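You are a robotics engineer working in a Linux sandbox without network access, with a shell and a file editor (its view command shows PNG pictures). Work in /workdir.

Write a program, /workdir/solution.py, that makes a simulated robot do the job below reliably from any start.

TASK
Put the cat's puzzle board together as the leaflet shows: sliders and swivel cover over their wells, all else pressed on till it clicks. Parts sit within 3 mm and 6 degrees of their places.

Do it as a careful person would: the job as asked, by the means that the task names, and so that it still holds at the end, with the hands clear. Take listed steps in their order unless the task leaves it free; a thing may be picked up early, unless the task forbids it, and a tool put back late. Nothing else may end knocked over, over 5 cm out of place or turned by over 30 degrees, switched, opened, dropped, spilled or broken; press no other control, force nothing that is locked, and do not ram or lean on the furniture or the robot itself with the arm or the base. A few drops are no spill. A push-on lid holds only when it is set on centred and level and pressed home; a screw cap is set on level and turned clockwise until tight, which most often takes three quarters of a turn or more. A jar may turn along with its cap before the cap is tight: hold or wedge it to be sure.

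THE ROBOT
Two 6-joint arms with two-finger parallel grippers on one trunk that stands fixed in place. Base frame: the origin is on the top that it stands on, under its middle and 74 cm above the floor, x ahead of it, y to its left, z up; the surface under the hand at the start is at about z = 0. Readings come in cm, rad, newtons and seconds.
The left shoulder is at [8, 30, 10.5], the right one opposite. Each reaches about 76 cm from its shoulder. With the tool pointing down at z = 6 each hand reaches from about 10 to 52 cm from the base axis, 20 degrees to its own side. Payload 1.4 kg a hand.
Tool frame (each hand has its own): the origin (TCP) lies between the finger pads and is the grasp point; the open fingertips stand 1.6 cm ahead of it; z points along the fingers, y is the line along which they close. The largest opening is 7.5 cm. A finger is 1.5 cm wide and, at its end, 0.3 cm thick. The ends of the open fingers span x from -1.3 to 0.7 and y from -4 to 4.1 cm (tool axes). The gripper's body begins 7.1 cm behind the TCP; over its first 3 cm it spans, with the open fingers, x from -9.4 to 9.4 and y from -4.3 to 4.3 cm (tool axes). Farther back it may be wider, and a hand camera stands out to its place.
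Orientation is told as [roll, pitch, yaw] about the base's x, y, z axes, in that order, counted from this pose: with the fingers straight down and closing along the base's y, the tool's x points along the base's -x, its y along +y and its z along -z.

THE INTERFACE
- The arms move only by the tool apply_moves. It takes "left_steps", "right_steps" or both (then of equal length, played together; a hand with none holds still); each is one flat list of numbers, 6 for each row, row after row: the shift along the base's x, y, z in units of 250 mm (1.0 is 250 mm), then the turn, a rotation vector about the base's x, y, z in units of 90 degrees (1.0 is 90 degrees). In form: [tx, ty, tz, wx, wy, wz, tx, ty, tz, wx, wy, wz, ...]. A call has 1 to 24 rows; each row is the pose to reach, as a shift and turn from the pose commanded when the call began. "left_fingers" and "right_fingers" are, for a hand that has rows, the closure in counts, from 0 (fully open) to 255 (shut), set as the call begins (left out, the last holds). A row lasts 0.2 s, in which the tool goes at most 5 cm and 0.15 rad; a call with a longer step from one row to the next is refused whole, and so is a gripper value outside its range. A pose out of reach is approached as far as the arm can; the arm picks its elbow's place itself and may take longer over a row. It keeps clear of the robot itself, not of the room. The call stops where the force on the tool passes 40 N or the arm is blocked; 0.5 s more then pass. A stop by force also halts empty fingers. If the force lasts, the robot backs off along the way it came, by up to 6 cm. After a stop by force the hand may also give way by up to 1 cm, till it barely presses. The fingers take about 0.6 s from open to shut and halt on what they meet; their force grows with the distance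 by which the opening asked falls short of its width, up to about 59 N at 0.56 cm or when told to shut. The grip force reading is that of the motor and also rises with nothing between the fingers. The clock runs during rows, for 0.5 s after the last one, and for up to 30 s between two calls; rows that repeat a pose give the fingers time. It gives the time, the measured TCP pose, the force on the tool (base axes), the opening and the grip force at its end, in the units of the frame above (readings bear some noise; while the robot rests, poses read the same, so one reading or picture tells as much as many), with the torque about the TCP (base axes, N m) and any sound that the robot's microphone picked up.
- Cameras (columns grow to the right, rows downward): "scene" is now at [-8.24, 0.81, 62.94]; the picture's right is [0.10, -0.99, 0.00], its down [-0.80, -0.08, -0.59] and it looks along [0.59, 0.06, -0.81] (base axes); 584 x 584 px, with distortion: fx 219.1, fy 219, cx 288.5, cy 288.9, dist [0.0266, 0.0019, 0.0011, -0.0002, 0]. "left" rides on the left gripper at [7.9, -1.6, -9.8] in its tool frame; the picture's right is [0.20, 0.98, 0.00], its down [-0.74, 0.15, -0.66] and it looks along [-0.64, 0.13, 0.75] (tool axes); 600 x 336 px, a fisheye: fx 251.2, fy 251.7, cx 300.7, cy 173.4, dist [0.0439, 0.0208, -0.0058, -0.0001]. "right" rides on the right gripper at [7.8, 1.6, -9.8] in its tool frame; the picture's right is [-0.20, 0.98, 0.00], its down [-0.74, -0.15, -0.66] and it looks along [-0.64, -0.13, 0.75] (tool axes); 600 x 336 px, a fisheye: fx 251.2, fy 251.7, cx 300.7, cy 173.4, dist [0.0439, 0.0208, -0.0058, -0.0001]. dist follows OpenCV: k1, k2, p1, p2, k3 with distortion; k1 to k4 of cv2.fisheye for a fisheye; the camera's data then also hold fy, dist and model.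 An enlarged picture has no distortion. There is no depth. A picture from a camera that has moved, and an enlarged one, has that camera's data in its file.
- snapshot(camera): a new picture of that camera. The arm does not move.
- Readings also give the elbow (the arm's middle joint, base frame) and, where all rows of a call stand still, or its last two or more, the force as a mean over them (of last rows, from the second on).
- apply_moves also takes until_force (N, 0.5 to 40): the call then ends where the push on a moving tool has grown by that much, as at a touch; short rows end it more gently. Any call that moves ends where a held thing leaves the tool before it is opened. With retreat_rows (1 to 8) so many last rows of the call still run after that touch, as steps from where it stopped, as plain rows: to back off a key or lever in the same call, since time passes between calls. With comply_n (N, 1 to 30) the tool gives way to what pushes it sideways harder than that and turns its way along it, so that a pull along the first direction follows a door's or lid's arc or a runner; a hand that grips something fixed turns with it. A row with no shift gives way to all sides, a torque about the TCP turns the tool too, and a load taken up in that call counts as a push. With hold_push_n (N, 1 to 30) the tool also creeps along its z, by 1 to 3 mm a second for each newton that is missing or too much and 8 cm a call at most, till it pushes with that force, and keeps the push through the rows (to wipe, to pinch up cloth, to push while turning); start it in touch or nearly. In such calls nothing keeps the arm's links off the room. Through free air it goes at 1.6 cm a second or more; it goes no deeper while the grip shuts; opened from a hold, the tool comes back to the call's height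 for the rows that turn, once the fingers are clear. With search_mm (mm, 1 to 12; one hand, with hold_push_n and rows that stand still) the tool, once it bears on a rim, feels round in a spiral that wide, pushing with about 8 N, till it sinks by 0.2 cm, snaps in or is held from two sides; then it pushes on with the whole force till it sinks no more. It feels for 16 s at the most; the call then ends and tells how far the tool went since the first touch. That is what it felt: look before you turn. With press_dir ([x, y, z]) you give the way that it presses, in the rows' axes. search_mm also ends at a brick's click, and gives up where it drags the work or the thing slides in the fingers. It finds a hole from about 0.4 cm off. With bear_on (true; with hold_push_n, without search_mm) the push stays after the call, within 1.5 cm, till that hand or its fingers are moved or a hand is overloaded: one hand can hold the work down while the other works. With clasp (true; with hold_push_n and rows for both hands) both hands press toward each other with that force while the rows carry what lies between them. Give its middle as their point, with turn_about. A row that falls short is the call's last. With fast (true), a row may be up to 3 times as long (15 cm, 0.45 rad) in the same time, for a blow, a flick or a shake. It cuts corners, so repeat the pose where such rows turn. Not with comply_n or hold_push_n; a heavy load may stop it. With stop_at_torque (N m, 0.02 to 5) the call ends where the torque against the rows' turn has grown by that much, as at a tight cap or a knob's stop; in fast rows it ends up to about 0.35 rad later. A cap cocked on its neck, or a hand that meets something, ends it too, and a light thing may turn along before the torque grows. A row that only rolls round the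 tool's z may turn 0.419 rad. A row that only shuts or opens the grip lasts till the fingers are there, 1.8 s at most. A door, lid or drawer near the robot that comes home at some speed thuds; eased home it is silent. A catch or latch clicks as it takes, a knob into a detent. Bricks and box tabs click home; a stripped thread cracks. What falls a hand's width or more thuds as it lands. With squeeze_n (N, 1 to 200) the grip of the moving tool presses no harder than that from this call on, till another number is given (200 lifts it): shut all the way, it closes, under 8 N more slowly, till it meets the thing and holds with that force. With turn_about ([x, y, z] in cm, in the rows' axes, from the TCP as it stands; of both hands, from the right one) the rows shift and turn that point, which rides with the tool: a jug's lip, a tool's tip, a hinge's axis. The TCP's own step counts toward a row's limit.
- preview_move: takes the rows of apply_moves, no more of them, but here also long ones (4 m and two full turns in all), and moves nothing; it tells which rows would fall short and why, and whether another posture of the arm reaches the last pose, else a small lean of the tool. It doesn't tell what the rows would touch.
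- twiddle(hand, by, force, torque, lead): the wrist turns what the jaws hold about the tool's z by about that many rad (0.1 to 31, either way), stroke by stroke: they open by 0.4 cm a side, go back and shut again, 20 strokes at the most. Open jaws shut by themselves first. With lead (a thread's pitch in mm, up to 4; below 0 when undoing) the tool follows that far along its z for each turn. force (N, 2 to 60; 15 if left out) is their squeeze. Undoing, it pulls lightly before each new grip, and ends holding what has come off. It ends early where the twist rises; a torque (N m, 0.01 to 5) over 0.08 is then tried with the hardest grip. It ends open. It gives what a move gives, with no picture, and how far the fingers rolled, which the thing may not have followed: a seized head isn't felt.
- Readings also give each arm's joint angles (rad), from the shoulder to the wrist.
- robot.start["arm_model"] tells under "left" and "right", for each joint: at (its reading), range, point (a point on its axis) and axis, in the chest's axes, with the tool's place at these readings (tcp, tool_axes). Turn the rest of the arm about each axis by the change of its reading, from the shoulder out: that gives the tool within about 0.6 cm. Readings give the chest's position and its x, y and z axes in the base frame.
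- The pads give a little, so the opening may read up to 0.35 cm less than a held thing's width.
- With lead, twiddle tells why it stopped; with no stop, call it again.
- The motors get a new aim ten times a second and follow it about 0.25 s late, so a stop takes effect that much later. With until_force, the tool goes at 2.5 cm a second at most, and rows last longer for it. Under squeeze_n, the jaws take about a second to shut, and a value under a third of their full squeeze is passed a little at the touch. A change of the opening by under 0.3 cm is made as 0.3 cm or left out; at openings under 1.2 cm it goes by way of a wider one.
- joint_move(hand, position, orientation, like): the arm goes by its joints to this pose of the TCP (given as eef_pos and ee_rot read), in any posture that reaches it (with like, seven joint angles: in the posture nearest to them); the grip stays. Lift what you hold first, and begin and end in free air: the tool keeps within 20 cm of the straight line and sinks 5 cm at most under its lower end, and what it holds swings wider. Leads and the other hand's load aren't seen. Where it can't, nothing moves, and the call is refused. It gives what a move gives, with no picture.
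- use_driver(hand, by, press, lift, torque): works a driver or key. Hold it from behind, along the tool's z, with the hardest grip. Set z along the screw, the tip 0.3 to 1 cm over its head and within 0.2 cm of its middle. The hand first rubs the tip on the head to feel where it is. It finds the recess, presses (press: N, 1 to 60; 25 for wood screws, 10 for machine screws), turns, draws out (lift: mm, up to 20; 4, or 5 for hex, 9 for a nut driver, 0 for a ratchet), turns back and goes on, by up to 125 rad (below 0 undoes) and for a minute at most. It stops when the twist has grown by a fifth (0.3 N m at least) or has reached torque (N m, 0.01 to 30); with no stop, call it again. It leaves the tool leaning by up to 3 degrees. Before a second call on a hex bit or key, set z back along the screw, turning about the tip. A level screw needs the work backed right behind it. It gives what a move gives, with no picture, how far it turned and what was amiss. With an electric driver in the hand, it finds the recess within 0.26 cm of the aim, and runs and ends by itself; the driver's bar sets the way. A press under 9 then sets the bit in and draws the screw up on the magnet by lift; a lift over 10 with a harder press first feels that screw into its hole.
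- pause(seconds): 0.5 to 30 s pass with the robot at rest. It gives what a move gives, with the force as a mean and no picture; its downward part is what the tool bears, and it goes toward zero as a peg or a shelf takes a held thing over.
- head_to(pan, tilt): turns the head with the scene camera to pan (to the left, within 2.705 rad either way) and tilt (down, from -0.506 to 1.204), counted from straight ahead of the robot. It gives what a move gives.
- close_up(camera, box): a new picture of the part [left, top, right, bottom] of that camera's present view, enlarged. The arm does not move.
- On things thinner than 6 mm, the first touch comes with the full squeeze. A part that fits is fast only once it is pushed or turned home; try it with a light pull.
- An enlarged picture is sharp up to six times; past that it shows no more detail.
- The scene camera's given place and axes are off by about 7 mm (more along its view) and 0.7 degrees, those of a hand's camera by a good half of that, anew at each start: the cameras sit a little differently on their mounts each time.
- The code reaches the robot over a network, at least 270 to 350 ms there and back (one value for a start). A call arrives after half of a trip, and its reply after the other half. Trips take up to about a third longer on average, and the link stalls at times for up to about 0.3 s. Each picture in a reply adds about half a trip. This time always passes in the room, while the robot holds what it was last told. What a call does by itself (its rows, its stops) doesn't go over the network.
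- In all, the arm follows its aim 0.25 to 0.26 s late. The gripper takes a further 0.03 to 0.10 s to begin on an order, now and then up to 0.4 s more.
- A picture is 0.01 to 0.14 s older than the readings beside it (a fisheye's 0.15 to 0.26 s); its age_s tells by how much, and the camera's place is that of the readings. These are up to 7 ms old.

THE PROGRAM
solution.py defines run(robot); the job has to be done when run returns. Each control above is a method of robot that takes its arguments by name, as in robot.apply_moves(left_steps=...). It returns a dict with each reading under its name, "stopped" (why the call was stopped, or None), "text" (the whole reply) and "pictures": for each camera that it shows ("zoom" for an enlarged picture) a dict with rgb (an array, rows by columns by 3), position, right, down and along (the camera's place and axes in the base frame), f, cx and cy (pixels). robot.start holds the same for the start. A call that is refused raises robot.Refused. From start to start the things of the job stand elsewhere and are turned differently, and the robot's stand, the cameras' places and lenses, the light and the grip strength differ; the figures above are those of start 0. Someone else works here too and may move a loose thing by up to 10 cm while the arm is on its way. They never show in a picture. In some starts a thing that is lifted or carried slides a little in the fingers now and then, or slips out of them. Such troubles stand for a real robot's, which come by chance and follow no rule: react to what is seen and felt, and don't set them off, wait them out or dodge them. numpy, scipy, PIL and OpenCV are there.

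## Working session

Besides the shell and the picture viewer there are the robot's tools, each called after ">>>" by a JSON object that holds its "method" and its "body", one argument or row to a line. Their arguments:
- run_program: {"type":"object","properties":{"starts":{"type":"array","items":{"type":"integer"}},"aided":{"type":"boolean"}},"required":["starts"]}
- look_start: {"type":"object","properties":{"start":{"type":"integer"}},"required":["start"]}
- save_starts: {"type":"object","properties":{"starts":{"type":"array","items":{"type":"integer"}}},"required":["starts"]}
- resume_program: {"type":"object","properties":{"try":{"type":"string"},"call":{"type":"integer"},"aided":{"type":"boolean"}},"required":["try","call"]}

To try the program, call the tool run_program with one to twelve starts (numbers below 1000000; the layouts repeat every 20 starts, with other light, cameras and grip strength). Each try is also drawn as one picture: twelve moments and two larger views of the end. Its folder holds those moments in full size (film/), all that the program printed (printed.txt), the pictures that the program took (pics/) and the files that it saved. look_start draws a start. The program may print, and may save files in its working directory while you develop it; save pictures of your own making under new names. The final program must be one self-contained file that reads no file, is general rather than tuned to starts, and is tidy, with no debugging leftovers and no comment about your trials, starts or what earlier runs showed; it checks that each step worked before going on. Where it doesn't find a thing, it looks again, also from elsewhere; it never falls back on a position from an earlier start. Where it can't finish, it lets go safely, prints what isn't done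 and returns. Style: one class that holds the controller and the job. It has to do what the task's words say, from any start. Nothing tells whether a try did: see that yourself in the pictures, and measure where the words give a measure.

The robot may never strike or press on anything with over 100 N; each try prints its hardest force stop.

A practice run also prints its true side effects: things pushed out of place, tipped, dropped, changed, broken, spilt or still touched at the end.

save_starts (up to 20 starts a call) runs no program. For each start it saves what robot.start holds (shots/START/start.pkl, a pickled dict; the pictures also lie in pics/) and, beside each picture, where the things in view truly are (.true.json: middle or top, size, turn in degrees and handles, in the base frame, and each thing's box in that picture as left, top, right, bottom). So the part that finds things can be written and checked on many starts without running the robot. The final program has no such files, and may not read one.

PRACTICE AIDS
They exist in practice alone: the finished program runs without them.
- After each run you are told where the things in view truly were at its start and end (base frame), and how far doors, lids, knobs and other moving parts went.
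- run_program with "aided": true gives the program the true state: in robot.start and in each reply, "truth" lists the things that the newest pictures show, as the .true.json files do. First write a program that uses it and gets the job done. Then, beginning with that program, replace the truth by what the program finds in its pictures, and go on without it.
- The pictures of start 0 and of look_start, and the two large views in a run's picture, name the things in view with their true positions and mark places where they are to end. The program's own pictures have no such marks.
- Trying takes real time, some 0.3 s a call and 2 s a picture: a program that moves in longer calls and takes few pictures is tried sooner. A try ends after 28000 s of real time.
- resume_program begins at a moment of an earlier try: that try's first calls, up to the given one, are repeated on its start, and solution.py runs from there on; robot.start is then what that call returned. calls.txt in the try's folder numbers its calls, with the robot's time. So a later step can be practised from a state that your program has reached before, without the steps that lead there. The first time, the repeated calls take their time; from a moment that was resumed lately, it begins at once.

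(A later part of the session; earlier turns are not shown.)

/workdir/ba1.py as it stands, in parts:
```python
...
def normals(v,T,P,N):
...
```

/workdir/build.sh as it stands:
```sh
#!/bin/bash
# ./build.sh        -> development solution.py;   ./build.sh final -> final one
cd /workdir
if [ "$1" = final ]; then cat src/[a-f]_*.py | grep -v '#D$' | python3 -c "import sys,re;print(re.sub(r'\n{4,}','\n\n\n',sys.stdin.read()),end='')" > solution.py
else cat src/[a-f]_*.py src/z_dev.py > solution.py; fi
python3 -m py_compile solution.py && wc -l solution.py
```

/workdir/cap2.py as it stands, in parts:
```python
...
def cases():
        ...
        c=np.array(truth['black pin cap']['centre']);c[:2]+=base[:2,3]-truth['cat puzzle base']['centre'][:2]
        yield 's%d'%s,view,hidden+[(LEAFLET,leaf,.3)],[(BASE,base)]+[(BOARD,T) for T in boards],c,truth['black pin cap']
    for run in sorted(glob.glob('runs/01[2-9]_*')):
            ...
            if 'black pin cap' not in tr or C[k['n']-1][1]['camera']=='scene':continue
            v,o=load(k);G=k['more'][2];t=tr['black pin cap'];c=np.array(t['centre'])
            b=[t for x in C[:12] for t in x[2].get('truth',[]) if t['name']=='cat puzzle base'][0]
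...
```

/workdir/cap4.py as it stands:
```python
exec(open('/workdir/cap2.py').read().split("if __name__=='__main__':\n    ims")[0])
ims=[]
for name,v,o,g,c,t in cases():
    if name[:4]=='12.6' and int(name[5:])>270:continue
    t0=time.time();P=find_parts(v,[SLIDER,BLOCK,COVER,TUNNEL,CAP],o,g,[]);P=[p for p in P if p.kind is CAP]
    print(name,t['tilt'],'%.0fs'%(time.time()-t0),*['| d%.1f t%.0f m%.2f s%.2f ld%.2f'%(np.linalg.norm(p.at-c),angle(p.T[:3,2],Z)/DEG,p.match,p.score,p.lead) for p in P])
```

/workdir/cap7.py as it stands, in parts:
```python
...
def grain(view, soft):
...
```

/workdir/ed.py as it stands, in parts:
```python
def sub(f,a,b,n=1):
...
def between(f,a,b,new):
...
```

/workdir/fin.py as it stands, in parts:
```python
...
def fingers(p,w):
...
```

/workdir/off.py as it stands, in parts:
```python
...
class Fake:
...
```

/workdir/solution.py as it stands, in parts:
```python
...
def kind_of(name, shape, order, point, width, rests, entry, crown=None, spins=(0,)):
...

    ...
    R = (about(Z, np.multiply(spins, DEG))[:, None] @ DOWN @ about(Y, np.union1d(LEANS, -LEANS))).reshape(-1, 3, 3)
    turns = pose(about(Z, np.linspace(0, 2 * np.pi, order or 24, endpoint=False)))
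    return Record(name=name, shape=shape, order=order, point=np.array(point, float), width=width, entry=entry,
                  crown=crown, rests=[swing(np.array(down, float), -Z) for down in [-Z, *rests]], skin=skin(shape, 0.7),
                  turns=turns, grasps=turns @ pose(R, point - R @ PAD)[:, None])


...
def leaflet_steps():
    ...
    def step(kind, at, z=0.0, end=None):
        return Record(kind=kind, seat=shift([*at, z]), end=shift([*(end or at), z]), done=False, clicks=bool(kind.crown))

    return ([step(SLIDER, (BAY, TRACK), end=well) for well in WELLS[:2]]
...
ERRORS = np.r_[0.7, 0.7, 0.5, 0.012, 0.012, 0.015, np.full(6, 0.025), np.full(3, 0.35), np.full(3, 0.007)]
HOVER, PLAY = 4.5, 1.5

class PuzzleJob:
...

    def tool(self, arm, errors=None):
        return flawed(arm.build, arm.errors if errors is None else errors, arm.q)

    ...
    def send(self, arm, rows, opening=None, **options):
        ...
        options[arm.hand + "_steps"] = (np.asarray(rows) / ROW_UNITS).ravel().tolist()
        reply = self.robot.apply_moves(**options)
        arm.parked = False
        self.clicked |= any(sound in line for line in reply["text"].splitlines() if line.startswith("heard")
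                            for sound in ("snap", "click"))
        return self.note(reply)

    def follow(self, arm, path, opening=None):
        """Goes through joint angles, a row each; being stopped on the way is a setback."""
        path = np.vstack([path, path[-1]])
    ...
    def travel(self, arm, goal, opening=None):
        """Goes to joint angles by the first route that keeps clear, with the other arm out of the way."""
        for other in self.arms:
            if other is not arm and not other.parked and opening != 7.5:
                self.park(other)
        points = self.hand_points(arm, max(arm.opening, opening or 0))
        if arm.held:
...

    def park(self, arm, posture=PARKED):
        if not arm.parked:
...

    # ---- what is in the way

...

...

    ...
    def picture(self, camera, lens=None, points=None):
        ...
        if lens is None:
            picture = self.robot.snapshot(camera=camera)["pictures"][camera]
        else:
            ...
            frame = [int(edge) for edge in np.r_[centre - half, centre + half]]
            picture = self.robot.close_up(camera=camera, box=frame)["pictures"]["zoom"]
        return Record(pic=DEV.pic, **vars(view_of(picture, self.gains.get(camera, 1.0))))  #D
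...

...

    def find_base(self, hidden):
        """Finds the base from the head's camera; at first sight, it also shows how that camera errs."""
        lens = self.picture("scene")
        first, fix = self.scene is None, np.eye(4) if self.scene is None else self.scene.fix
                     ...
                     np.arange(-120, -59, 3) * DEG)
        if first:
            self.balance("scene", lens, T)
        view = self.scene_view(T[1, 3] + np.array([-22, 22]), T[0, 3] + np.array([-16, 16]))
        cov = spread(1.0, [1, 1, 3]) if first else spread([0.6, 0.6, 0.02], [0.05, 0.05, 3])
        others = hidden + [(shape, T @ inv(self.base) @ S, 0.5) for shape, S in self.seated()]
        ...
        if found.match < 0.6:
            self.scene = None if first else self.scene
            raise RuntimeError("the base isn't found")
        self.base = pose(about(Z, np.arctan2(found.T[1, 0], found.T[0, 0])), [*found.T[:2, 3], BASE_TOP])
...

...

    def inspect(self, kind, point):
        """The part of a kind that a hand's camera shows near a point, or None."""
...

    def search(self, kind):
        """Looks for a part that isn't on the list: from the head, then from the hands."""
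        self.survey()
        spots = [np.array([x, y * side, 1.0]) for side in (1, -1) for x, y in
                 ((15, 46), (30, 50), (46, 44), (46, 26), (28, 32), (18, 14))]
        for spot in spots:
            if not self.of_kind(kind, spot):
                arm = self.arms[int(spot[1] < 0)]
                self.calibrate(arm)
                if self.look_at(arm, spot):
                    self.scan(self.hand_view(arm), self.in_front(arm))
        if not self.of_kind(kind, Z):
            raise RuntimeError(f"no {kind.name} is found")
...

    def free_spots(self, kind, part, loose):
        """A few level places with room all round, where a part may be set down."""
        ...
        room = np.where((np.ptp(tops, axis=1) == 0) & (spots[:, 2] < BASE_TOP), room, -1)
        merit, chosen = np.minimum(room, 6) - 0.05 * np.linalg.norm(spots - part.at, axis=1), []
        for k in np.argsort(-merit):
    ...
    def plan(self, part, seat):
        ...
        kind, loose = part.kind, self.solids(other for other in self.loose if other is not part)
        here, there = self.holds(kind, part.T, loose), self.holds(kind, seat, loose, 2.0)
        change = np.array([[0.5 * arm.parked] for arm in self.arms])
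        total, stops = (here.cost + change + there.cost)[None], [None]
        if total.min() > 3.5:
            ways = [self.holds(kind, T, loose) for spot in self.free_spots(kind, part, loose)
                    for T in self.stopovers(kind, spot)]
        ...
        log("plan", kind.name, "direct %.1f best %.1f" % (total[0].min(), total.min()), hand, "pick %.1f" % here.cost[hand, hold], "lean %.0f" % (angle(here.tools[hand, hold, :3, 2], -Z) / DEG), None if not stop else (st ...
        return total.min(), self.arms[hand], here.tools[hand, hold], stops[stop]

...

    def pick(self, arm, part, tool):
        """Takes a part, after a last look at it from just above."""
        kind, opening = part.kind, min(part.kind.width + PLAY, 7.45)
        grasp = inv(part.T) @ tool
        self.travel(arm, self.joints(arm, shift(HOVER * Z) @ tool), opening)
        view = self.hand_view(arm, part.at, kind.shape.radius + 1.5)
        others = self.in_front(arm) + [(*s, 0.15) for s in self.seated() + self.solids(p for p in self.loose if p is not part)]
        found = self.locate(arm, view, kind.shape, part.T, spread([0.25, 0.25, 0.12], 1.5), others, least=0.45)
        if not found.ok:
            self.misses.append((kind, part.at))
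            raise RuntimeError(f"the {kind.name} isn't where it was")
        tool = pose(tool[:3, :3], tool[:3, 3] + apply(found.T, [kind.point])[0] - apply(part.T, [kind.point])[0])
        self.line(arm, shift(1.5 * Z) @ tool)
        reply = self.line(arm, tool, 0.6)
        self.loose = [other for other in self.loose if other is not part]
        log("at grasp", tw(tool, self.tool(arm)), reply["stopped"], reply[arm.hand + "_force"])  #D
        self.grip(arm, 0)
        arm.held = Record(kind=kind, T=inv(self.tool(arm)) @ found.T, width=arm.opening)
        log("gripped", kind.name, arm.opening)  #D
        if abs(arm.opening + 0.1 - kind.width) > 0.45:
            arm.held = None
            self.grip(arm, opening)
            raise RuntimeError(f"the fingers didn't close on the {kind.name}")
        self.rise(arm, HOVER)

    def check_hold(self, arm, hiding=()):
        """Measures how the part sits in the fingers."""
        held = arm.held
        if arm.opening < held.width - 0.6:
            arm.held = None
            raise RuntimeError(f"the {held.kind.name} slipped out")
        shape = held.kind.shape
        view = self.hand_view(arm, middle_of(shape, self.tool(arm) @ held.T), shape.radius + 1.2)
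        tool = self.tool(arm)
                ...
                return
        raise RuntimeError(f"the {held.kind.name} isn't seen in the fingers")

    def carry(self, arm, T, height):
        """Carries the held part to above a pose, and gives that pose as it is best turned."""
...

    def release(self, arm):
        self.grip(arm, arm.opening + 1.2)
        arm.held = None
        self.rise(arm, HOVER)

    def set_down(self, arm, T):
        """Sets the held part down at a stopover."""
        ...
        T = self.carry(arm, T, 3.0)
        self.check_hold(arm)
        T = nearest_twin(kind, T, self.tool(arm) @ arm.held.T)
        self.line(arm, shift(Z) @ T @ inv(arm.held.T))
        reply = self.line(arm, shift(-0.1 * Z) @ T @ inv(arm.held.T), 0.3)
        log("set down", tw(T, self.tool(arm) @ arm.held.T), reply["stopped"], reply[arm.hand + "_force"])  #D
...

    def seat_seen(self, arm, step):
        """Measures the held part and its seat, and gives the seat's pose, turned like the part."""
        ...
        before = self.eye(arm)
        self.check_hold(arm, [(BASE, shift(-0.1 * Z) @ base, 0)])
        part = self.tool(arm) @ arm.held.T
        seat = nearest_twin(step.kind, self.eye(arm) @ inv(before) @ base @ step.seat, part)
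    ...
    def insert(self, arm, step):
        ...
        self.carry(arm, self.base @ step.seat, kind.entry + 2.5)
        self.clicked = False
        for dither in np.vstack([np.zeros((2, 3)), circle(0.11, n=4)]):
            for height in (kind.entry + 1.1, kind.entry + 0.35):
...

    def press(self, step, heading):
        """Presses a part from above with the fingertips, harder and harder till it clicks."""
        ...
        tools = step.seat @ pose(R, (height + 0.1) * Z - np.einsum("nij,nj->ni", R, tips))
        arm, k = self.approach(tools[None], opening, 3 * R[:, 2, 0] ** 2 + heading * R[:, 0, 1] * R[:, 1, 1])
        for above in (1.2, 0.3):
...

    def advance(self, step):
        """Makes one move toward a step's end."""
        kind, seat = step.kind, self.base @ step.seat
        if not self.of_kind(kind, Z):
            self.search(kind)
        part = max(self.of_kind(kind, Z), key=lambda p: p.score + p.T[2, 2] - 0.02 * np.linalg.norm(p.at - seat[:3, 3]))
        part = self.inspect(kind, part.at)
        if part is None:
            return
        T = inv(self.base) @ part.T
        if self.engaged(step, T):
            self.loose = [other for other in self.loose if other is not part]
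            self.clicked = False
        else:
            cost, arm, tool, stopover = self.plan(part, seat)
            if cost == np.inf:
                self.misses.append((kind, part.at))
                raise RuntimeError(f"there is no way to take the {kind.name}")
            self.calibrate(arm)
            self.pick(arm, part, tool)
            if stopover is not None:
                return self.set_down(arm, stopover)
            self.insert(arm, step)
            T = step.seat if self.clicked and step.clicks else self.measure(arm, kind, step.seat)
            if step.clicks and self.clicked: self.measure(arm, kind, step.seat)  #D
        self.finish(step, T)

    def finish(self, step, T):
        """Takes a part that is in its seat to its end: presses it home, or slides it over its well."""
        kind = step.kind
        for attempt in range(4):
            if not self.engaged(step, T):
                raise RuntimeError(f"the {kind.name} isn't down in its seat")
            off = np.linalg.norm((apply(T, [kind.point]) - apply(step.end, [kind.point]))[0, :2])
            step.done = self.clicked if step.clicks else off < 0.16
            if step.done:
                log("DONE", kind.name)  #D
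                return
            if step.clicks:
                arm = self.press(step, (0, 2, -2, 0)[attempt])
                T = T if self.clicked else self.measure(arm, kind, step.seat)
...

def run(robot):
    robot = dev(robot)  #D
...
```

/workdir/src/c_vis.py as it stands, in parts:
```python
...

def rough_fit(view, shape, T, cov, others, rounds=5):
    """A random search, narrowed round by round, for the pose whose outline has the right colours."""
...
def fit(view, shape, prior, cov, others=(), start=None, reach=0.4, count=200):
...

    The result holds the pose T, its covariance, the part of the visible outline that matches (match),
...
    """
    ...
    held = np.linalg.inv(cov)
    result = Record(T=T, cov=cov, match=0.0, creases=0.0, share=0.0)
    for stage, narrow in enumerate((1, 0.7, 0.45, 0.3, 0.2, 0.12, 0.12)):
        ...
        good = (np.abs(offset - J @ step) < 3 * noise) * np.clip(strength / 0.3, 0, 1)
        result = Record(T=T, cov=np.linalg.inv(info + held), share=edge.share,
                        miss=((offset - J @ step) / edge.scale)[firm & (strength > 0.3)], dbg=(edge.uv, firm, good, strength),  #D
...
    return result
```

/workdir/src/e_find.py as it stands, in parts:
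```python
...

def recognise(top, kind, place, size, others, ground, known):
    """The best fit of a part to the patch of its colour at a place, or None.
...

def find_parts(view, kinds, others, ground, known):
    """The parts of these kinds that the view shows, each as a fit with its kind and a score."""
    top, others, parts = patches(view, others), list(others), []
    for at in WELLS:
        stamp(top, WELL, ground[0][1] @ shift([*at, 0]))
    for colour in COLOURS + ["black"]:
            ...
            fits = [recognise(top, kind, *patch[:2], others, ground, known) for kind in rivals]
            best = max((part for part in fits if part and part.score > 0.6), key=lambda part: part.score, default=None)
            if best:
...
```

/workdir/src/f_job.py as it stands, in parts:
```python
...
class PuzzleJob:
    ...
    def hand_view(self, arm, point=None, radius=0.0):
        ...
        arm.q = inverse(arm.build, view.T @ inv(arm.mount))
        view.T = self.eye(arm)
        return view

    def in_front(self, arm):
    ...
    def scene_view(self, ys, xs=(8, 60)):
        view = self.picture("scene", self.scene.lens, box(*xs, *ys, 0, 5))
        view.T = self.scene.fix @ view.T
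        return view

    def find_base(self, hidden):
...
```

View /workdir/v/a.png

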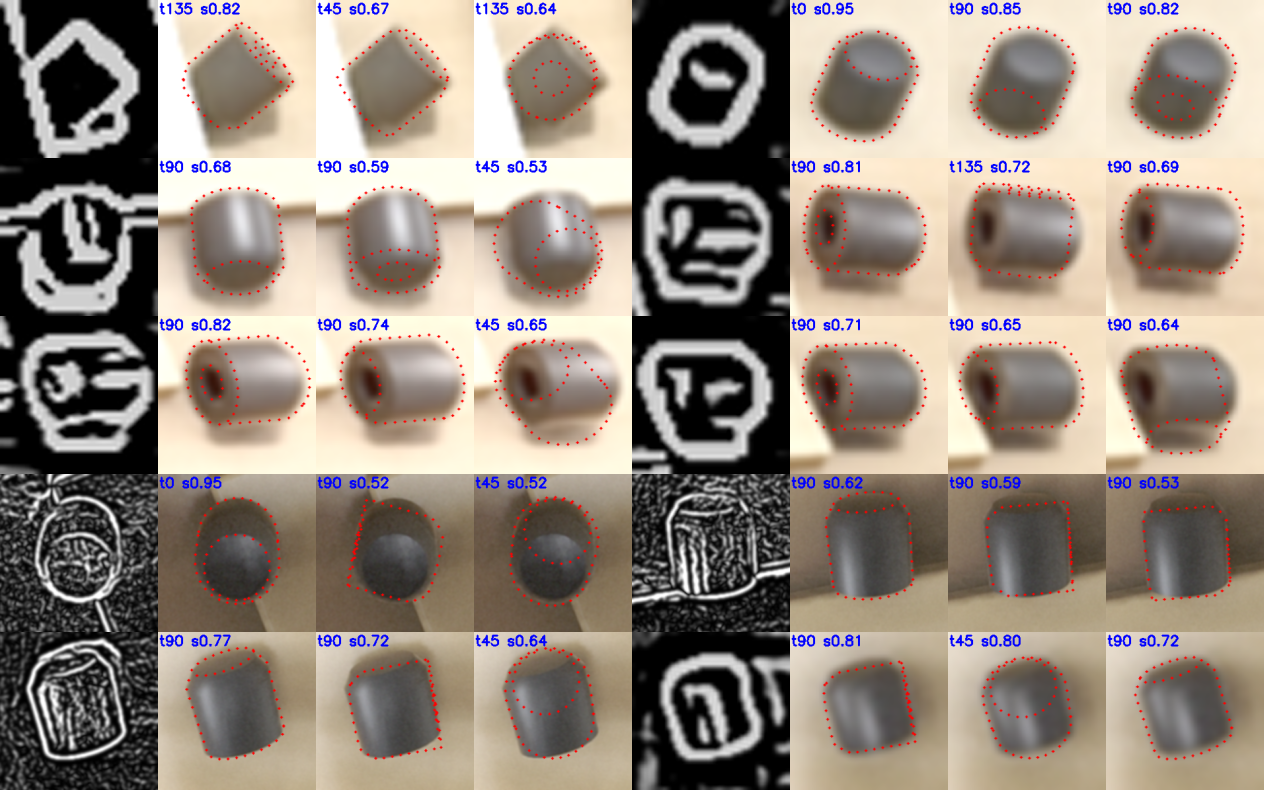

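```bash
cd /workdir; python3 - <<'E'
import sys;sys.path.insert(0,'/workdir')
from ed import *
sub('c','''def rough_fit(''','''def grain(view):
    """The view's sharp edges, as vectors at twice the angle of their normals."""
    level = cv2.GaussianBlur(np.log(view.image + 12), (0, 0), 1)
    slope = np.sum((cv2.Sobel(level, -1, 1, 0) + 1j * cv2.Sobel(level, -1, 0, 1)) ** 2, 2) / 64
    size = np.sqrt(np.abs(slope))
    field = slope / (size ** 2 + 1e-9) * np.tanh(120 * np.maximum(size - cv2.GaussianBlur(size, (0, 0), 2.5), 0))
    soft = 0.033 * view.f[0] / view.T[2, 3]
    return np.hypot(1, soft / 1.2) * cv2.GaussianBlur(np.float32(np.dstack([field.real, field.imag])), (0, 0), soft)


def align(view, shape, T, others, reach):
    """Shifts a solid across the view onto the picture's grain; gives how well they agree, and the pose."""
    edge = trace(view, shape, T, others, 80)
    across = np.arange(-reach, reach + 0.01, 0.08)
    tries = np.stack(np.meshgrid(across, across), -1).reshape(-1, 2) @ view.T[:3, :2].T
    normal = (edge.normal @ [1, 1j]) ** 2
    found = sample(view.grain, edge.uv + np.einsum("nij,kj->kni", edge.rate[..., :3], tries))
    score = np.einsum("knj,nj->k", found, np.c_[normal.real, normal.imag]) / np.sqrt(60 * len(normal) + 1)
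    return score.max() / np.sqrt(edge.share + 0.05), shift(tries[score.argmax()]) @ T


def rough_fit(''')
sub('c','''share=edge.share,
                        miss=((offset - J @ step) / edge.scale)[firm & (strength > 0.3)], dbg=(edge.uv, firm, good, strength),  #D
                        match=good[firm].mean(), creases=np.mean(good * (edge.kind != RIM)))''','''share=edge.share, match=good[firm].mean())
        result.dbg = (edge.uv, firm, good, strength)  #D''')
sub('c','match=0.0, creases=0.0, share=0.0)','match=0.0, share=0.0)')
sub('c','''its covariance, the part of the visible outline that matches (match),
    how much of its inner edges show (creases) and the part of the outline that is in sight (share).''','''its covariance, the part of its edges that is in sight (share)
    and the part of these that the picture bears out (match).''')
between('e','def recognise(','def find_parts(','''def distinct(kind, ranked, most):
    """The first few of these poses that are turned differently."""
    kept = []
    for T in ranked:
        if len(kept) < most and all(apart(kind, T, other) > 25 * DEG for other in kept):
            kept.append(T)
    return kept


def triangulate(kind, T, sights):
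    """A part's pose from several sights (view, what hides it there), starting from its pose in the first.

    Each camera's place is unsure by its view's slack. The result is the fit in the first sight, with the
    joint pose, and with a score for how well all the sights agree with that pose.
    """
    prior, shape = spread([0.5, 0.5, 0.25], 5), kind.shape
    info, pull, fits = np.linalg.inv(prior), np.zeros(6), []
    for view, others in sights:
        start = align(view, shape, T, others, 0.64)[1] if fits else T
        fits.append(fit(view, shape, T, prior, others, start, 0.25, 130))
        if fits[-1].match > 0.6 or len(fits) == 1:
            sure = np.linalg.inv(fits[-1].cov)
            own = sure - np.linalg.inv(prior)
            fade = np.linalg.inv(np.eye(6) + own @ spread(view.slack, 1))
            info, pull = info + fade @ own, pull + fade @ sure @ twist_to(T, fits[-1].T)
    part, cov = fits[0], np.linalg.inv(info)
    part.T, part.cov, part.kind, part.sights = moved(T, cov @ pull), cov, kind, sights
    part.at = middle_of(shape, part.T)
    agreed = [align(view, shape, part.T, others, 0.16 + 0.8 * view.slack)[0] + 0.5 * found.match
              for (view, others), found in zip(sights, fits)]
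    part.score = np.average(agreed, weights=[(f.share + 0.01) * np.sqrt(view.f[0] / view.T[2, 3])
                                             for (view, _), f in zip(sights, fits)]) / 1.5
    part.checks = [round(float(c), 2) for c in agreed]  #D
    return part


def recognise(top, kind, place, size, others, ground, known):
    """The best fit of a part to the patch of its colour at a place, or None.

    A known part at that place gives a further guess, and its earlier sights help to judge the guesses.
    The fit's lead tells how far it beats those that are turned differently.
    """
    view, shape, eye = top.view, kind.shape, top.view.T[:3, 3]
    seen = evidence(top, shape.colour, place, size / 2 + 2.5 * shape.radius + 1)
    ray = unit(np.r_[place, top.z] - eye)
    known = [old for old in known if old.kind is kind and np.linalg.norm(np.cross(old.at - eye, ray)) < size / 2 + 1]

    def resting(T):
        return settle(kind, T, middle_of(shape, T) - eye, ground)

    starts, fits = [resting(T) for T in distinct(kind, guesses(top, seen, kind, place), 6)], []
    if shape.colour == "black" and starts:
        # A dark patch tells too little of how the part is turned, so every turn is tried on the edges.
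        at = middle_of(shape, starts[0])
        turns = [R @ about(Y, tilt * DEG) for tilt, step in ((0, 360), (180, 360), (90, 6), (45, 15), (135, 15))
                 for R in about(Z, np.arange(0, 360, step) * DEG)]
        ranked = sorted((align(view, shape, pose(R, at - R @ shape.middle), others, 0.64) for R in turns), key=lambda f: -f[0])
        starts = distinct(kind, [T for _, T in ranked], 6)
    else:
        starts = [fit(view, shape, T, spread([0.5, 0.5, 0.3], 12), others, reach=0.6, count=130).T for T in starts]
    for T in map(resting, starts + [align(view, shape, old.T, others, 0.64)[1] for old in known]):
        earlier = [sight for old in known if np.linalg.norm(old.at - middle_of(shape, T)) < 1.8 for sight in old.sights]
        part = triangulate(kind, T, [(view, list(others))] + earlier[:2])
        score, first = shadow_match(top, seen, shape, part.T)
        up = part.T[2, :3]
        tilts = [angle(up, R[2]) if kind.order == 1 else abs(angle(up, Z) - angle(R[2], Z)) for R in kind.rests]
        part.shadow = window(cv2.dilate(np.float32(score), np.ones((5, 5))), -first, (1, 1))[0, 0]
        part.score += 0.2 * part.shadow - 0.06 * min(tilts) + 0.02 * (np.argmin(tilts) == 0)
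        fits.append(part)
    best = max((part for part in fits if part.match > 0.4), key=lambda part: part.score, default=None)
    if best:
        best.lead = best.score - max((part.score for part in fits if np.linalg.norm(part.at - best.at) < 2
                                      and apart(kind, part.T, best.T) > 20 * DEG), default=0)
        best.all = [(p.T, p.score, p.checks, p.shadow) for p in fits]  #D
    return best


''')
sub('e','''    top, others, parts = patches(view, others), list(others), []
''','''    top, others, parts = patches(view, others), list(others), []
    view.grain = grain(view)
''')
sub('e','part.score > 0.6)','part.score > 0.55)')
sub('f','''        view.T = self.eye(arm)
        return view
''','''        view.T, view.slack = self.eye(arm), 0.1
        return view
''')
sub('f','''        view.T = self.scene.fix @ view.T
        return view
''','''        view.T, view.slack = self.scene.fix @ view.T, 0.5
        return view
''')
E
./build.sh
sed -i "s/        yield 's%d'%s/        view.slack=.5\n        yield 's%d'%s/; s/v,o=load(k);G=/v,o=load(k);v.slack=.1;G=/" cap2.py
OMP_NUM_THREADS=1 python3 cap4.py | grep -v ' 0 .s | d0.. t. m0.9. s1... ld0.[1-9].$'
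```

```text
1675 solution.py
s3 134 2s | d1.8 t128 m0.83 s0.84 ld0.15
s5 0 2s | d0.1 t1 m0.81 s0.93 ld0.07
s6 90 2s | d0.4 t85 m0.70 s0.79 ld0.04
s9 90 2s | d0.6 t91 m0.76 s0.87 ld0.04
s13 90 2s | d0.9 t89 m0.79 s0.86 ld0.12
s16 90 2s | d1.1 t93 m0.70 s0.75 ld0.03
s18 0 2s | d0.4 t3 m0.98 s1.06 ld0.22 | d13.4 t45 m0.60 s0.59 ld0.15
12.0:60 0 1s
12.0:147 0 0s | d0.2 t1 m0.81 s0.96 ld0.32
12.0:148 0 1s | d0.2 t2 m0.54 s0.78 ld0.07
12.12:137 0 0s
12.12:167 0 0s | d0.7 t1 m0.82 s1.11 ld0.33
12.2:167 0 1s | d0.4 t1 m0.87 s1.15 ld0.32
12.2:168 0 1s | d0.4 t2 m0.87 s1.08 ld0.19
12.2:199 0 1s | d0.4 t1 m0.79 s1.08 ld0.27
12.2:200 0 1s | d0.4 t2 m0.86 s1.03 ld0.19
12.6:159 90 1s | d0.4 t93 m0.65 s0.71 ld0.07
12.6:252 90 1s | d0.3 t93 m0.81 s0.88 ld0.01 | d4.8 t80 m0.56 s0.60 ld0.32
12.6:253 90 2s | d0.4 t87 m0.82 s0.92 ld0.05 | d4.7 t80 m0.67 s0.61 ld0.17
12.6:268 90 0s | d0.4 t87 m0.73 s0.88 ld0.05
12.6:269 90 2s | d0.4 t87 m0.82 s0.90 ld0.03 | d54.8 t87 m0.65 s0.56 ld0.06
```

```bash
cd /workdir; python3 - <<'E'
import sys;sys.path.insert(0,'/workdir')
from ed import *
sub('b','''    turns = pose(about(Z, np.linspace(0, 2 * np.pi, order or 24, endpoint=False)))
''','''    holds = pose(R, point - R @ PAD)
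    holds = holds[distance(shape, apply(holds, skin(finger_shape(width + 0.8), 0.7)), 0.5).min(1) > 0]
    turns = pose(about(Z, np.linspace(0, 2 * np.pi, order or 24, endpoint=False)))
''')
sub('b','grasps=turns @ pose(R, point - R @ PAD)[:, None])','grasps=turns @ holds[:, None])')
sub('b','''        return Record(kind=kind, seat=shift([*at, z]), end=shift([*(end or at), z]), done=False, clicks=bool(kind.crown))
''','''        return Record(kind=kind, seat=shift([*at, z]), end=shift([*(end or at), z]), clicks=bool(kind.crown),
                      done=False, tries=0)
''')
sub('f','''        reply = self.robot.apply_moves(**options)
        arm.parked = False
        self.clicked |= any(sound in line for line in reply["text"].splitlines() if line.startswith("heard")
                            for sound in ("snap", "click"))
        return self.note(reply)
''','''        arm.parked = False
        reply = self.note(self.listen(self.robot.apply_moves(**options)))
        if arm.held and arm.opening < arm.held.width - 0.6:
            name, arm.held = arm.held.kind.name, None
            raise RuntimeError(f"the {name} slipped out")
        return reply
''')
sub('f','''    def tool(self, arm, errors=None):''','''    def listen(self, reply):
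        heard = " ".join(line for line in reply["text"].splitlines() if line.startswith("heard"))
        self.clicked |= "snap" in heard or "click" in heard
        return reply

    def tool(self, arm, errors=None):''')
sub('f','''        """Goes to joint angles by the first route that keeps clear, with the other arm out of the way."""
        for other in self.arms:
            if other is not arm and not other.parked and opening != 7.5:
                self.park(other)
''','''        """Goes to joint angles, with the other arm out of the way."""
        self.park(self.arms[arm is self.arms[0]])
        self.route(arm, goal, opening)

    def route(self, arm, goal, opening):
        """Goes to joint angles by the first of several routes that keeps clear, else by the clearest."""
''')
between('f','    def park(self','    # ---- what is in','''    def park(self, arm):
        if not arm.parked:
            self.route(arm, PARKED * [arm.build.side, 1, 1, 1, 1, 1], 7.5)
            arm.parked = True

''')
sub('f','''picture = self.robot.snapshot(camera=camera)["pictures"][camera]''','''picture = self.listen(self.robot.snapshot(camera=camera))["pictures"][camera]''')
sub('f','''picture = self.robot.close_up(camera=camera, box=frame)["pictures"]["zoom"]''','''picture = self.listen(self.robot.close_up(camera=camera, box=frame))["pictures"]["zoom"]''')
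sub('f','''    def find_base(self, hidden):
        """Finds the base from the head's camera; at first sight, it also shows how that camera errs."""
''','''    def find_base(self):
        """Parks the arms and finds the base from the head's camera; at first sight it shows how that camera errs.

        Gives an enlarged view of the base, and the solids with which the arms hide things.
        """
        for arm in self.arms:
            self.park(arm)
        hidden = [part for arm in self.arms for part in links(arm.build, arm.q) + self.in_front(arm)]
''')
sub('f','''            self.scene = None if first else self.scene
''','''            if first:
                self.scene, self.gains = None, {}
                self.robot.head_to(pan=0.2 * np.sin(self.steps[0].tries), tilt=0.95)
''')
sub('f','''self.scene.fix @ view.T
        return view

    def survey(self, posture=PARKED):
        """Looks over the table from the head's camera, with the arms out of its way."""
        for arm in self.arms:
            self.park(arm, posture)
        hidden = [part for arm in self.arms for part in links(arm.build, arm.q) + self.in_front(arm)]
        middle = self.find_base(hidden)
''','''self.scene.fix @ view.T
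        return view, hidden

    def survey(self):
        """Looks over the table from the head's camera."""
        middle, hidden = self.find_base()
''')
between('f','    def inspect(self','    def search(self','''    def visit(self, point, heading=0.0):
        """Brings the nearest hand's camera that can get there over a point; gives its arm."""
        for arm in sorted(self.arms, key=lambda arm: np.linalg.norm(point - arm.build.foot) + 10 * arm.parked):
            self.calibrate(arm)
            if self.look_at(arm, point, heading):
                return arm
        raise RuntimeError("a place is out of the hands' sight")

    def inspect(self, kind, point):
        """The part of a kind near a point, as a hand's camera shows it from two or three sides; or None."""
        self.misses.append((kind, point))
        for look, heading in enumerate(np.roll([1.05, -1.05, 0], 1 - self.missed(kind, point))):
            arm = self.visit(point, heading)
            for radius in (kind.shape.radius + 5, 0):
                self.scan(self.hand_view(arm, point if radius else None, radius), self.in_front(arm))
                near = [part for part in self.of_kind(kind, point) if np.linalg.norm(part.at - point) < 3]
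                if near:
                    break
            else:
                return None
            point = near[0].at
            if look and near[0].lead > 0.07:
                break
        self.misses.pop()
        return near[0]

''')
sub('f','''        spots = [np.array([x, y * side, 1.0]) for side in (1, -1) for x, y in
                 ((15, 46), (30, 50), (46, 44), (46, 26), (28, 32), (18, 14))]
        for spot in spots:
            if not self.of_kind(kind, spot):
                arm = self.arms[int(spot[1] < 0)]
                self.calibrate(arm)
                if self.look_at(arm, spot):
                    self.scan(self.hand_view(arm), self.in_front(arm))
''','''        for side in sorted((1, -1), key=lambda side: self.arms[side < 0].parked):
            for x, y in ((15, 45), (30, 50), (46, 44), (46, 26), (28, 32), (18, 14), (38, 5)):
                if not self.of_kind(kind, Z):
                    arm = self.visit(np.array([x, y * side, 1.0]))
                    self.scan(self.hand_view(arm), self.in_front(arm))
''')
sub('f','sorted((1, -1), key=lambda side: self.arms[side < 0].parked)','(1, -1)')
sub('f','''        here, there = self.holds(kind, part.T, loose), self.holds(kind, seat, loose, 2.0)
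''','''        sag = shift(np.clip(settle(kind, part.T, -Z, self.ground()) - part.T, -0.5, 0.5)[:3, 3])
        sag = sag if abs(sag[2, 3]) < 0.5 else np.eye(4)
        here, there = self.holds(kind, sag @ part.T, loose), self.holds(kind, seat, loose, 2.0)
''')
sub('f','''        sag = shift(np.clip(settle(kind, part.T, -Z, self.ground()) - part.T, -0.5, 0.5)[:3, 3])
        sag = sag if abs(sag[2, 3]) < 0.5 else np.eye(4)
''','''        drop = (settle(kind, part.T, -Z, self.ground()) - part.T)[:3, 3]
        sag = shift(drop * (abs(drop[2]) < 0.45))
        log("sag", drop[2].round(2), part.at, versus(self, part))  #D
''')
sub('f','self.arms[hand], here.tools[hand, hold], stops[stop]','self.arms[hand], inv(sag) @ here.tools[hand, hold], stops[stop]')
between('f','    def pick(self','    def check_hold','''    def pick(self, arm, part, tool):
        """Takes a part, after a last look at it from just above."""
        kind, opening = part.kind, min(part.kind.width + PLAY, 7.45)
        self.travel(arm, self.joints(arm, shift(HOVER * Z) @ tool), opening)
        view = self.hand_view(arm, part.at, kind.shape.radius + 1.5)
        self.loose = [other for other in self.loose if other is not part]
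        others = self.in_front(arm) + [(*s, 0.15) for s in self.seated() + self.solids(self.loose)]
        found = self.locate(arm, view, kind.shape, part.T, part.cov + spread([0.15, 0.15, 0.08], 1), others, least=0.5)
        self.misses.append((kind, part.at))
        if not found.ok:
            raise RuntimeError(f"the {kind.name} isn't where it was")
        tool = shift((apply(found.T, [kind.point]) - apply(part.T, [kind.point]))[0]) @ tool
        for height, pace in ((1.5, 0.5), (0, 0.4)):
            reply = self.line(arm, shift(height * Z) @ tool, pace, until_force=22)
            log("at grasp", tw(tool, self.tool(arm)), reply["stopped"], reply[arm.hand + "_force"])  #D
            if (self.tool(arm) - tool)[2, 3] > height + 0.6:
                raise RuntimeError(f"the fingers are held up above the {kind.name}")
        self.grip(arm, 0)
        log("gripped", kind.name, arm.opening)  #D
        if abs(arm.opening + 0.1 - kind.width) > 0.4:
            self.grip(arm, max(opening, arm.opening + 0.5))
            raise RuntimeError(f"the fingers didn't close on the {kind.name}")
        self.misses.pop()
        arm.held = Record(kind=kind, T=inv(self.tool(arm)) @ found.T, width=arm.opening)
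        self.rise(arm, HOVER)

''')
sub('f','''        held = arm.held
        if arm.opening < held.width - 0.6:
            arm.held = None
            raise RuntimeError(f"the {held.kind.name} slipped out")
        shape = held.kind.shape
''','''        held, shape = arm.held, arm.held.kind.shape
''')
sub('f','''        self.grip(arm, arm.opening + 1.2)
        arm.held = None
''','''        arm.held = None
        self.grip(arm, arm.opening + 1.2)
''')
between('f','        reply = self.line(arm, shift(-0.1 * Z) @ T @ inv(arm.held.T), 0.3)','    def seat_seen','''        deep = shift(-0.35 * Z) @ T @ inv(arm.held.T)
        reply = self.line(arm, deep, 0.25, True, until_force=15)
        log("set down", tw(T, self.tool(arm) @ arm.held.T), reply["stopped"], reply[arm.hand + "_force"])  #D
        self.release(arm)
        self.loose.append(Record(kind=kind, T=T, at=middle_of(kind.shape, T), cov=spread(0.3, 3), sights=[],
                                 score=1.5, share=1.0, lead=0.0))

''')
sub('f','''        deep = shift(-0.35 * Z) @ T @ inv(arm.held.T)
        reply = self.line(arm, deep, 0.25, True, until_force=15)
''','''        reply = self.line(arm, shift(-0.3 * Z) @ T @ inv(arm.held.T), 0.25, True, until_force=15)
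''')
sub('f','def press(self, step, heading):','def press(self, step, attempt):')
sub('f','''        arm, k = self.approach(tools[None], opening, 3 * R[:, 2, 0] ** 2 + heading * R[:, 0, 1] * R[:, 1, 1])''','''        heading = (0, 2, -2)[attempt % 3] * R[:, 0, 1] * R[:, 1, 1]
        arm, k = self.approach(tools[None], opening, 3 * R[:, 2, 0] ** 2 + heading)''')
sub('f','''        self.clicked = False
        for depth in (1.0, 0.5, 0.5, 0.5, 0.5, 0.5):''','''        for depth in ((1.0, 0.5, 0.5, 0.5, 0.5, 0.5), (1.5, 2.0), (1.0, 3.0))[min(attempt, 2)]:''')
between('f','    def advance(self','def run(robot)','''    def advance(self, step):
        """Makes one move toward a step's end."""
        kind, seat = step.kind, self.base @ step.seat
        if not self.of_kind(kind, Z):
            self.search(kind)
        part = max(self.of_kind(kind, Z), key=lambda p: p.score + p.T[2, 2] - 0.3 * self.missed(kind, p.at)
                   - 0.02 * np.linalg.norm(p.at - seat[:3, 3]))
        part = self.inspect(kind, part.at)
        if part is None:
            return
        T = inv(self.base) @ part.T
        if np.linalg.norm(twist_to(step.seat, T)[:3]) < 1 or self.engaged(step, T):
            T = self.measure(self.visit(part.at), kind, nearest_twin(kind, step.seat, T) if step.clicks else T)
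        if self.engaged(step, T):
            self.loose = [other for other in self.loose if other is not part]
            return self.finish(step, T)
        cost, arm, tool, stopover = self.plan(part, seat)
        if cost == np.inf:
            self.misses.append((kind, part.at))
            raise RuntimeError(f"there is no way to take the {kind.name}")
        self.calibrate(arm)
        self.pick(arm, part, tool)
        if stopover is not None:
            return self.set_down(arm, stopover)
        self.insert(arm, step)
        if step.clicks and self.clicked: self.measure(arm, kind, step.seat)  #D
        self.finish(step, step.seat if self.clicked and step.clicks else self.measure(arm, kind, step.seat))

    def astray(self, step, T):
        """How far a part's grip point, at a pose in the base's frame, is to the side of where it should end."""
        return np.linalg.norm((apply(T, [step.kind.point]) - apply(step.end, [step.kind.point]))[0, :2])

    def finish(self, step, T):
        """Takes a part that is in its seat to its end: presses it home, or slides it over its well."""
        kind = step.kind
        for attempt in range(5):
            if not self.engaged(step, T):
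                raise RuntimeError(f"the {kind.name} isn't down in its seat")
            home = self.clicked or attempt > 2 and (T - step.end)[2, 3] < 0.1
            if home if step.clicks else self.astray(step, T) < 0.16:
                log("DONE", kind.name)  #D
                step.done, self.clicked = True, False
                return
            if step.clicks:
                arm = self.press(step, attempt)
                T = T if self.clicked else self.measure(arm, kind, step.seat)
            else:
                T = self.slide(kind, T, step.end)
        raise RuntimeError(f"the {kind.name} doesn't get to its end")

    def review(self):
        """Looks at the whole board from the head's camera, and closely at each part that seems out of place."""
        view, hidden = self.find_base()
        seated, base = self.seated(), self.base
        for k, step in enumerate(self.steps):
            others = hidden + [(BASE, shift(-0.1 * Z) @ base, 0)] + [(*s, 0.15) for s in seated[:k] + seated[k + 1:]]
            found = fit(view, *seated[k], spread([0.3, 0.3, 0.05], [1, 1, 3]), others)
            keep(view, [(step.kind.shape, found.T)], others, ("review", found))  #D
            log("review", step.kind.name, "m%.2f sh%.2f" % (found.match, found.share), tw(seated[k][1], found.T))  #D
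            if found.match < 0.6 or self.astray(step, inv(base) @ found.T) > 0.2:
                arm = self.visit(middle_of(*seated[k]))
                step.done, self.clicked = False, True
                self.finish(step, self.measure(arm, step.kind, step.end))

    def recover(self):
        """Frees the hands after a setback: what they hold is set down at a free spot, and they rise."""
        for arm in self.arms:
            if not arm.parked:
                self.rise(arm, HOVER)
            if arm.held:
                kind = arm.held.kind
                spots = self.free_spots(kind, self.tool(arm)[:3, 3], self.solids(self.loose))
                stops = [T for spot in spots for T in self.stopovers(kind, spot)]
                self.set_down(arm, min(stops, key=lambda T: self.carrying(arm, T).min()), False)

    def run(self):
        """Works through the steps till all are done and reviewed, or till one has had too many tries."""
        upset, reviewed = True, False
        while not reviewed:
            step = next((step for step in self.steps if not step.done), self.steps[-1])
            step.tries += 1
            if step.tries > TRIES:
                break
            try:
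                if upset:
                    self.recover()
                    self.survey()
                if step.done:
                    self.review()
                    reviewed = True
                else:
                    self.advance(step)
                upset = False
            except (RuntimeError, self.robot.Refused) as setback:
                log("SETBACK", setback); print("setback", setback)  #D
                upset = True
        self.withdraw()

    def withdraw(self):
        """Lets go, takes the hands clear and tells what is left undone."""
        for _ in range(3):
            try:
                self.recover()
                for arm in self.arms:
                    self.park(arm)
                break
            except (RuntimeError, self.robot.Refused) as setback:
                print("while withdrawing:", setback)
        undone = [step.kind.name for step in self.steps if not step.done]
        print("not done: " + ", ".join(undone) if undone else "the puzzle board is together")


''')
sub('f','HOVER, PLAY = 4.5, 1.5','HOVER, PLAY, TRIES = 4.5, 1.5, 12')
sub('f','def free_spots(self, kind, part, loose):','def free_spots(self, kind, near, loose):')
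sub('f','np.linalg.norm(spots - part.at, axis=1)','np.linalg.norm(spots - near, axis=1)')
sub('f','self.free_spots(kind, part, loose)','self.free_spots(kind, part.at, loose)')
between('f','    def carry(self','    def release','''    def carrying(self, arm, T):
        """The effort of bringing the held part to each pose that is as good as T."""
        kind, loose = arm.held.kind, self.solids(self.loose)
        return self.effort(arm, T @ kind.turns @ inv(arm.held.T), kind.width + PLAY / 2, loose, margin=0.05)[0]

    def carry(self, arm, T, height):
        """Carries the held part to above a pose, and gives that pose as it is best turned."""
        cost = self.carrying(arm, T)
        if cost.min() == np.inf:
            raise RuntimeError(f"the {arm.held.kind.name} can't be set down as it is held")
        T = T @ arm.held.kind.turns[cost.argmin()]
        self.travel(arm, self.joints(arm, shift(height * Z) @ T @ inv(arm.held.T)))
        return T

''')
sub('f','''    def set_down(self, arm, T):''','''    def set_down(self, arm, T, must_see=True):''')
sub('f','''        self.check_hold(arm)
        T = nearest''','''        if not self.check_hold(arm) and must_see:
            raise RuntimeError(f"the {kind.name} isn't seen in the fingers")
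        T = nearest''')
sub('f','''        if not self.check_hold(arm) and must_see:
            raise RuntimeError(f"the {kind.name} isn't seen in the fingers")
''','''        self.check_hold(arm)
''')
sub('f','def set_down(self, arm, T, must_see=True):','def set_down(self, arm, T):')
sub('f','.min()), False)','.min()))')
sub('f','''                return
        raise RuntimeError(f"the {held.kind.name} isn't seen in the fingers")
''','''                break
        return found.ok
''')
sub('f','"""Measures how the part sits in the fingers."""','"""Measures how the part sits in the fingers; tells whether it was seen."""')
sub('f','''        self.check_hold(arm, [(BASE, shift(-0.1 * Z) @ base, 0)])
''','''        if not self.check_hold(arm, [(BASE, shift(-0.1 * Z) @ base, 0)]):
            raise RuntimeError(f"the {step.kind.name} isn't seen in the fingers")
''')
E
./build.sh; python3 -c "
exec(open('/workdir/solution.py').read())
for k in [SLIDER,BLOCK,COVER,CAP,TUNNEL,PEG]+POTS:print(k.name,k.grasps.shape)"
(OMP_NUM_THREADS=1 python3 off.py 0 1 2 3 4 5 6 7 8 9 > v/o1.txt 2>&1 &  OMP_NUM_THREADS=1 python3 off.py 10 11 12 13 14 15 16 17 18 19 > v/o2.txt 2>&1; wait); cat v/o1.txt v/o2.txt | grep '^plan\|^time\|Error\|line' | awk '/^time/{printf "\n%d %s: ", n++, substr($2,1,3);next} /^plan/{for(i=1;i<=NF;i++){if($i=="best")b=$(i+1)};printf "%s %s%s; ", substr($2,1,3), b, ($NF=="None"?"":"*");next}{print}'
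```

```text
1739 solution.py
slider (114, 4, 4, 4)
stop block (23, 4, 4, 4)
swivel cover (412, 1, 4, 4)
pin cap (23, 24, 4, 4)
tunnel (23, 2, 4, 4)
peg (23, 24, 4, 4)
teal pot (23, 24, 4, 4)
yellow pot (23, 24, 4, 4)
orange pot (23, 24, 4, 4)

0 13.: sli 1.0; sli 0.9; sto 1.4; swi 0.5; pin 0.9; tun 0.7; tea 3.8; yel 1.0; ora 0.5; peg 10.0*; peg 5.8*; peg 5.6*; 
1 14.: sli 0.9; sli 0.9; sto 1.4; swi 0.6; pin 0.9; tun 0.7; yel 0.5; ora 1.0; peg 10.4*; peg 9.7*; peg 5.6*; 
2 11.: sli 0.8; sli 0.8; sto 1.2; swi 0.5; pin 0.9; tun 0.6; tea 0.5; yel 0.6; ora 0.5; peg 9.8*; peg 9.7*; peg 10.1*; 
3 14.: sli 0.8; sli 0.8; sto 1.3; swi 0.5; pin 8.2*; tun 0.8; tea 1.1; yel 1.2; ora 1.9; peg 9.8*; peg 9.8*; 
4 12.: sli 1.1; sli 1.1; sto 1.9; swi 0.6; pin 0.9; tun inf; tea 6.3*; yel 0.7; ora 1.0; peg 9.7*; peg 5.7; peg 10.0*; 
5 17.: sli 0.8; sli 0.8; sto 1.5; swi 0.7; pin 0.9; tun 0.9; tea 5.6*; yel 1.2; ora 1.6; peg 0.6; peg 6.2*; peg 5.8*; 
6 13.: sli 0.9; sli 0.9; sto 2.3; swi 0.6; pin 5.8*; tun 0.8; tea 6.5*; yel 0.9; ora 0.8; peg 5.3; peg 9.7*; 
7 13.: sli 0.9; sli 0.9; sto 2.7; swi 0.6; pin 0.9; tun 0.7; tea 6.4*; yel 0.5; ora 0.5; peg 6.0*; peg 5.2; peg 9.6*; 
8 12.: sli 1.1; sli 1.1; sto 1.7; swi 0.7; pin 0.9; tun 2.1; tea 0.5; yel 0.5; ora 1.1; peg 4.3; peg 4.9; 
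9 16.: sli 0.8; sli 0.9; sto 1.4; swi 0.5; pin 7.7*; tun inf; tea 3.7; yel 0.9; ora 0.8; peg 9.6*; peg 9.9*; peg 10.2*; 
10 11.: sli 0.8; sli 0.8; sto 1.4; swi 0.6; pin 0.9; tun 0.6; tea 0.6; yel 0.7; ora 1.1; peg 9.8*; peg 9.6*; peg 6.0*; 
11 12.: sli 0.8; sli 0.8; sto 1.2; swi 0.5; pin 0.9; tun 1.0; tea 4.2; yel 1.2; ora 1.4; peg 6.3*; peg 10.3*; 
12 14.: sli 0.8; sli 0.8; sto 1.2; swi 0.5; pin 0.9; tun 2.8; tea 5.7*; yel 0.7; ora 1.1; peg 5.2; peg 9.9*; 
13 13.: sli 0.8; sli 0.8; sto 1.2; pin 7.8*; tun 0.7; tea 2.5; yel 0.9; ora 1.1; peg 10.0*; peg 9.8*; 
14 10.: sli 0.8; sli 0.8; sto 1.3; swi 0.5; pin 0.9; tun 0.6; tea 3.4; yel 0.7; ora 0.6; peg 4.6; peg 5.5; 
15 14.: sli 0.8; sli 0.8; sto 1.2; swi 0.6; pin 0.9; tun 0.6; tea 0.7; yel 0.7; ora 0.7; peg 9.8*; peg 10.4*; peg 10.5*; 
16 14.: sli 0.8; sli 0.8; sto 1.3; swi 0.6; pin 5.3; tun 0.7; tea 11.0*; yel 1.0; ora 1.1; peg 0.5; peg 9.8*; 
17 14.: sli 0.9; sli 0.9; sto 1.4; swi 0.8; pin 0.9; tun 0.7; tea 3.6; yel 1.0; ora 1.2; peg 6.2*; peg 6.0*; peg 10.0*; 
18 15.: sli 0.8; sli 0.8; sto 1.2; swi 0.5; pin 0.9; tun 0.5; tea 0.6; yel 0.8; ora 1.4; peg 12.2*; peg 0.6; peg 9.8*; 
19 13.: sli 0.8; sli 0.8; sto 1.3; swi 0.5; pin 0.9; tun 0.7; tea 3.7; yel 0.6; ora 0.6; peg 10.0*; peg inf; 
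```

```bash
cd /workdir; cat v/o1.txt v/o2.txt | awk '/^base/{n++} /^    /&&/tilt/{print n-1, $0}' | sed 's/  */ /g; s/\[ /[/g' | awk '($1==3||$1==6||$1==8||$1==19)&&$2=="peg" || ($1==13&&($2=="swivel"||$2=="yellow")) || ($1==4||$1==9)&&$2=="tunnel"'; cat v/o1.txt v/o2.txt | grep 'peg .*tilt' | sed 's/.*sc\([0-9.]*\).*/\1/' | sort | tr '\n' ' '
```

```text
3 peg [45.5 24.3 1.7] tilt 93 m0.76 sh1.00 sc0.80 ld0.80 [0.94] err [-0.2 0.1 -0. ] true tilt 94 
3 peg [28.3 21.7 1.9] tilt 99 m0.68 sh1.00 sc0.80 ld0.31 [0.95] err [-0.4 -0.2 0.2] true tilt 94 
3 peg [45.5 24.3 1.7] tilt 93 m0.78 sh1.00 sc0.79 ld0.79 [0.93] err [-0.2 0.1 -0. ] true tilt 94 
3 peg [28.3 21.7 1.9] tilt 98 m0.68 sh1.00 sc0.80 ld0.31 [0.95, 0.94] err [-0.4 -0.2 0.2] true tilt 94 
4 tunnel [44.7 -29.2 5. ] tilt 84 m0.68 sh0.76 sc0.85 ld0.85 [1.14] err [-1.4 0.8 1.5] true tilt 0 
4 tunnel [44.8 -29.3 5. ] tilt 83 m0.62 sh1.00 sc0.82 ld0.05 [1.01, 1.17] err [-1.3 0.8 1.5] true tilt 0 
6 peg [46.8 31.1 1.7] tilt 92 m0.59 sh1.00 sc0.73 ld0.11 [0.82] err [-0.2 0.1 0. ] true tilt 94 
6 peg [41.2 39.5 1.7] tilt 95 m0.70 sh1.00 sc0.80 ld0.80 [0.95] err [-0.2 0.2 -0. ] true tilt 94 
6 peg [34.3 38.9 1.9] tilt 88 m0.55 sh1.00 sc0.64 ld0.64 [0.7] err [-0.4 -0.1 0.2] true tilt 94 
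8 peg [44.4 57.1 1.1] tilt 87 m0.80 sh1.00 sc0.88 ld0.21 [1.06] err [-0.3 -0. 0.1] true tilt 94 
8 peg [33.1 57.2 1.1] tilt 88 m0.70 sh1.00 sc0.83 ld0.19 [0.98] err [-0.2 -0. 0.1] true tilt 94 
9 tunnel [50.4 -30.1 3. ] tilt 8 m0.98 sh0.94 sc1.15 ld0.20 [1.46] err [-0.3 -0.4 -0.1] true tilt 9 
9 tunnel [50.5 -30.2 2.9] tilt 9 m1.00 sh1.00 sc1.17 ld0.20 [1.5, 1.47] err [-0.2 -0.5 -0.2] true tilt 9 
13 yellow pot [20.9 29.5 3. ] tilt 18 m0.71 sh1.00 sc0.93 ld0.35 [1.12] err [-0.2 -0.2 0.1] true tilt 18
13 yellow pot [20.8 29.4 3.2] tilt 18 m0.82 sh1.00 sc0.96 ld0.39 [1.19, 1.13] err [-0.3 -0.3 0.3] true tilt 18 
19 peg [48.9 36.7 1.6] tilt 94 m0.64 sh1.00 sc0.71 ld0.71 [0.82] err [0.4 -0. -0.1] true tilt 95 
19 peg [55.4 19.1 0.9] tilt 95 m0.72 sh1.00 sc0.71 ld0.08 [0.8] err [0.3 -0.1 -0.1] true tilt 94 
19 peg [43.3 36.9 1.7] tilt 93 m0.71 sh1.00 sc0.68 ld0.14 [0.75] err [0.3 -0.1 -0.1] true tilt 94 
19 peg [43.3 36.9 1.7] tilt 93 m0.75 sh1.00 sc0.71 ld0.71 [0.8] err [0.3 -0. -0.1] true tilt 94 
19 peg [55.4 19. 0.9] tilt 95 m0.67 sh1.00 sc0.70 ld0.09 [0.78, 0.8] err [0.3 -0.2 -0.1] true tilt 94 
0.60 0.62 0.64 0.65 0.68 0.69 0.70 0.70 0.71 0.71 0.71 0.71 0.71 0.71 0.71 0.71 0.71 0.72 0.72 0.72 0.72 0.72 0.72 0.73 0.73 0.74 0.74 0.74 0.74 0.75 0.75 0.75 0.75 0.76 0.76 0.76 0.76 0.76 0.76 0.76 0.76 0.76 0.77 0.77 0.77 0.78 0.78 0.78 0.79 0.79 0.79 0.79 0.79 0.80 0.80 0.80 0.80 0.80 0.80 0.80 0.80 0.80 0.80 0.81 0.81 0.81 0.81 0.81 0.81 0.82 0.83 0.83 0.83 0.83 0.83 0.83 0.83 0.84 0.84 0.85 0.85 0.86 0.86 0.87 0.88 0.88 
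```

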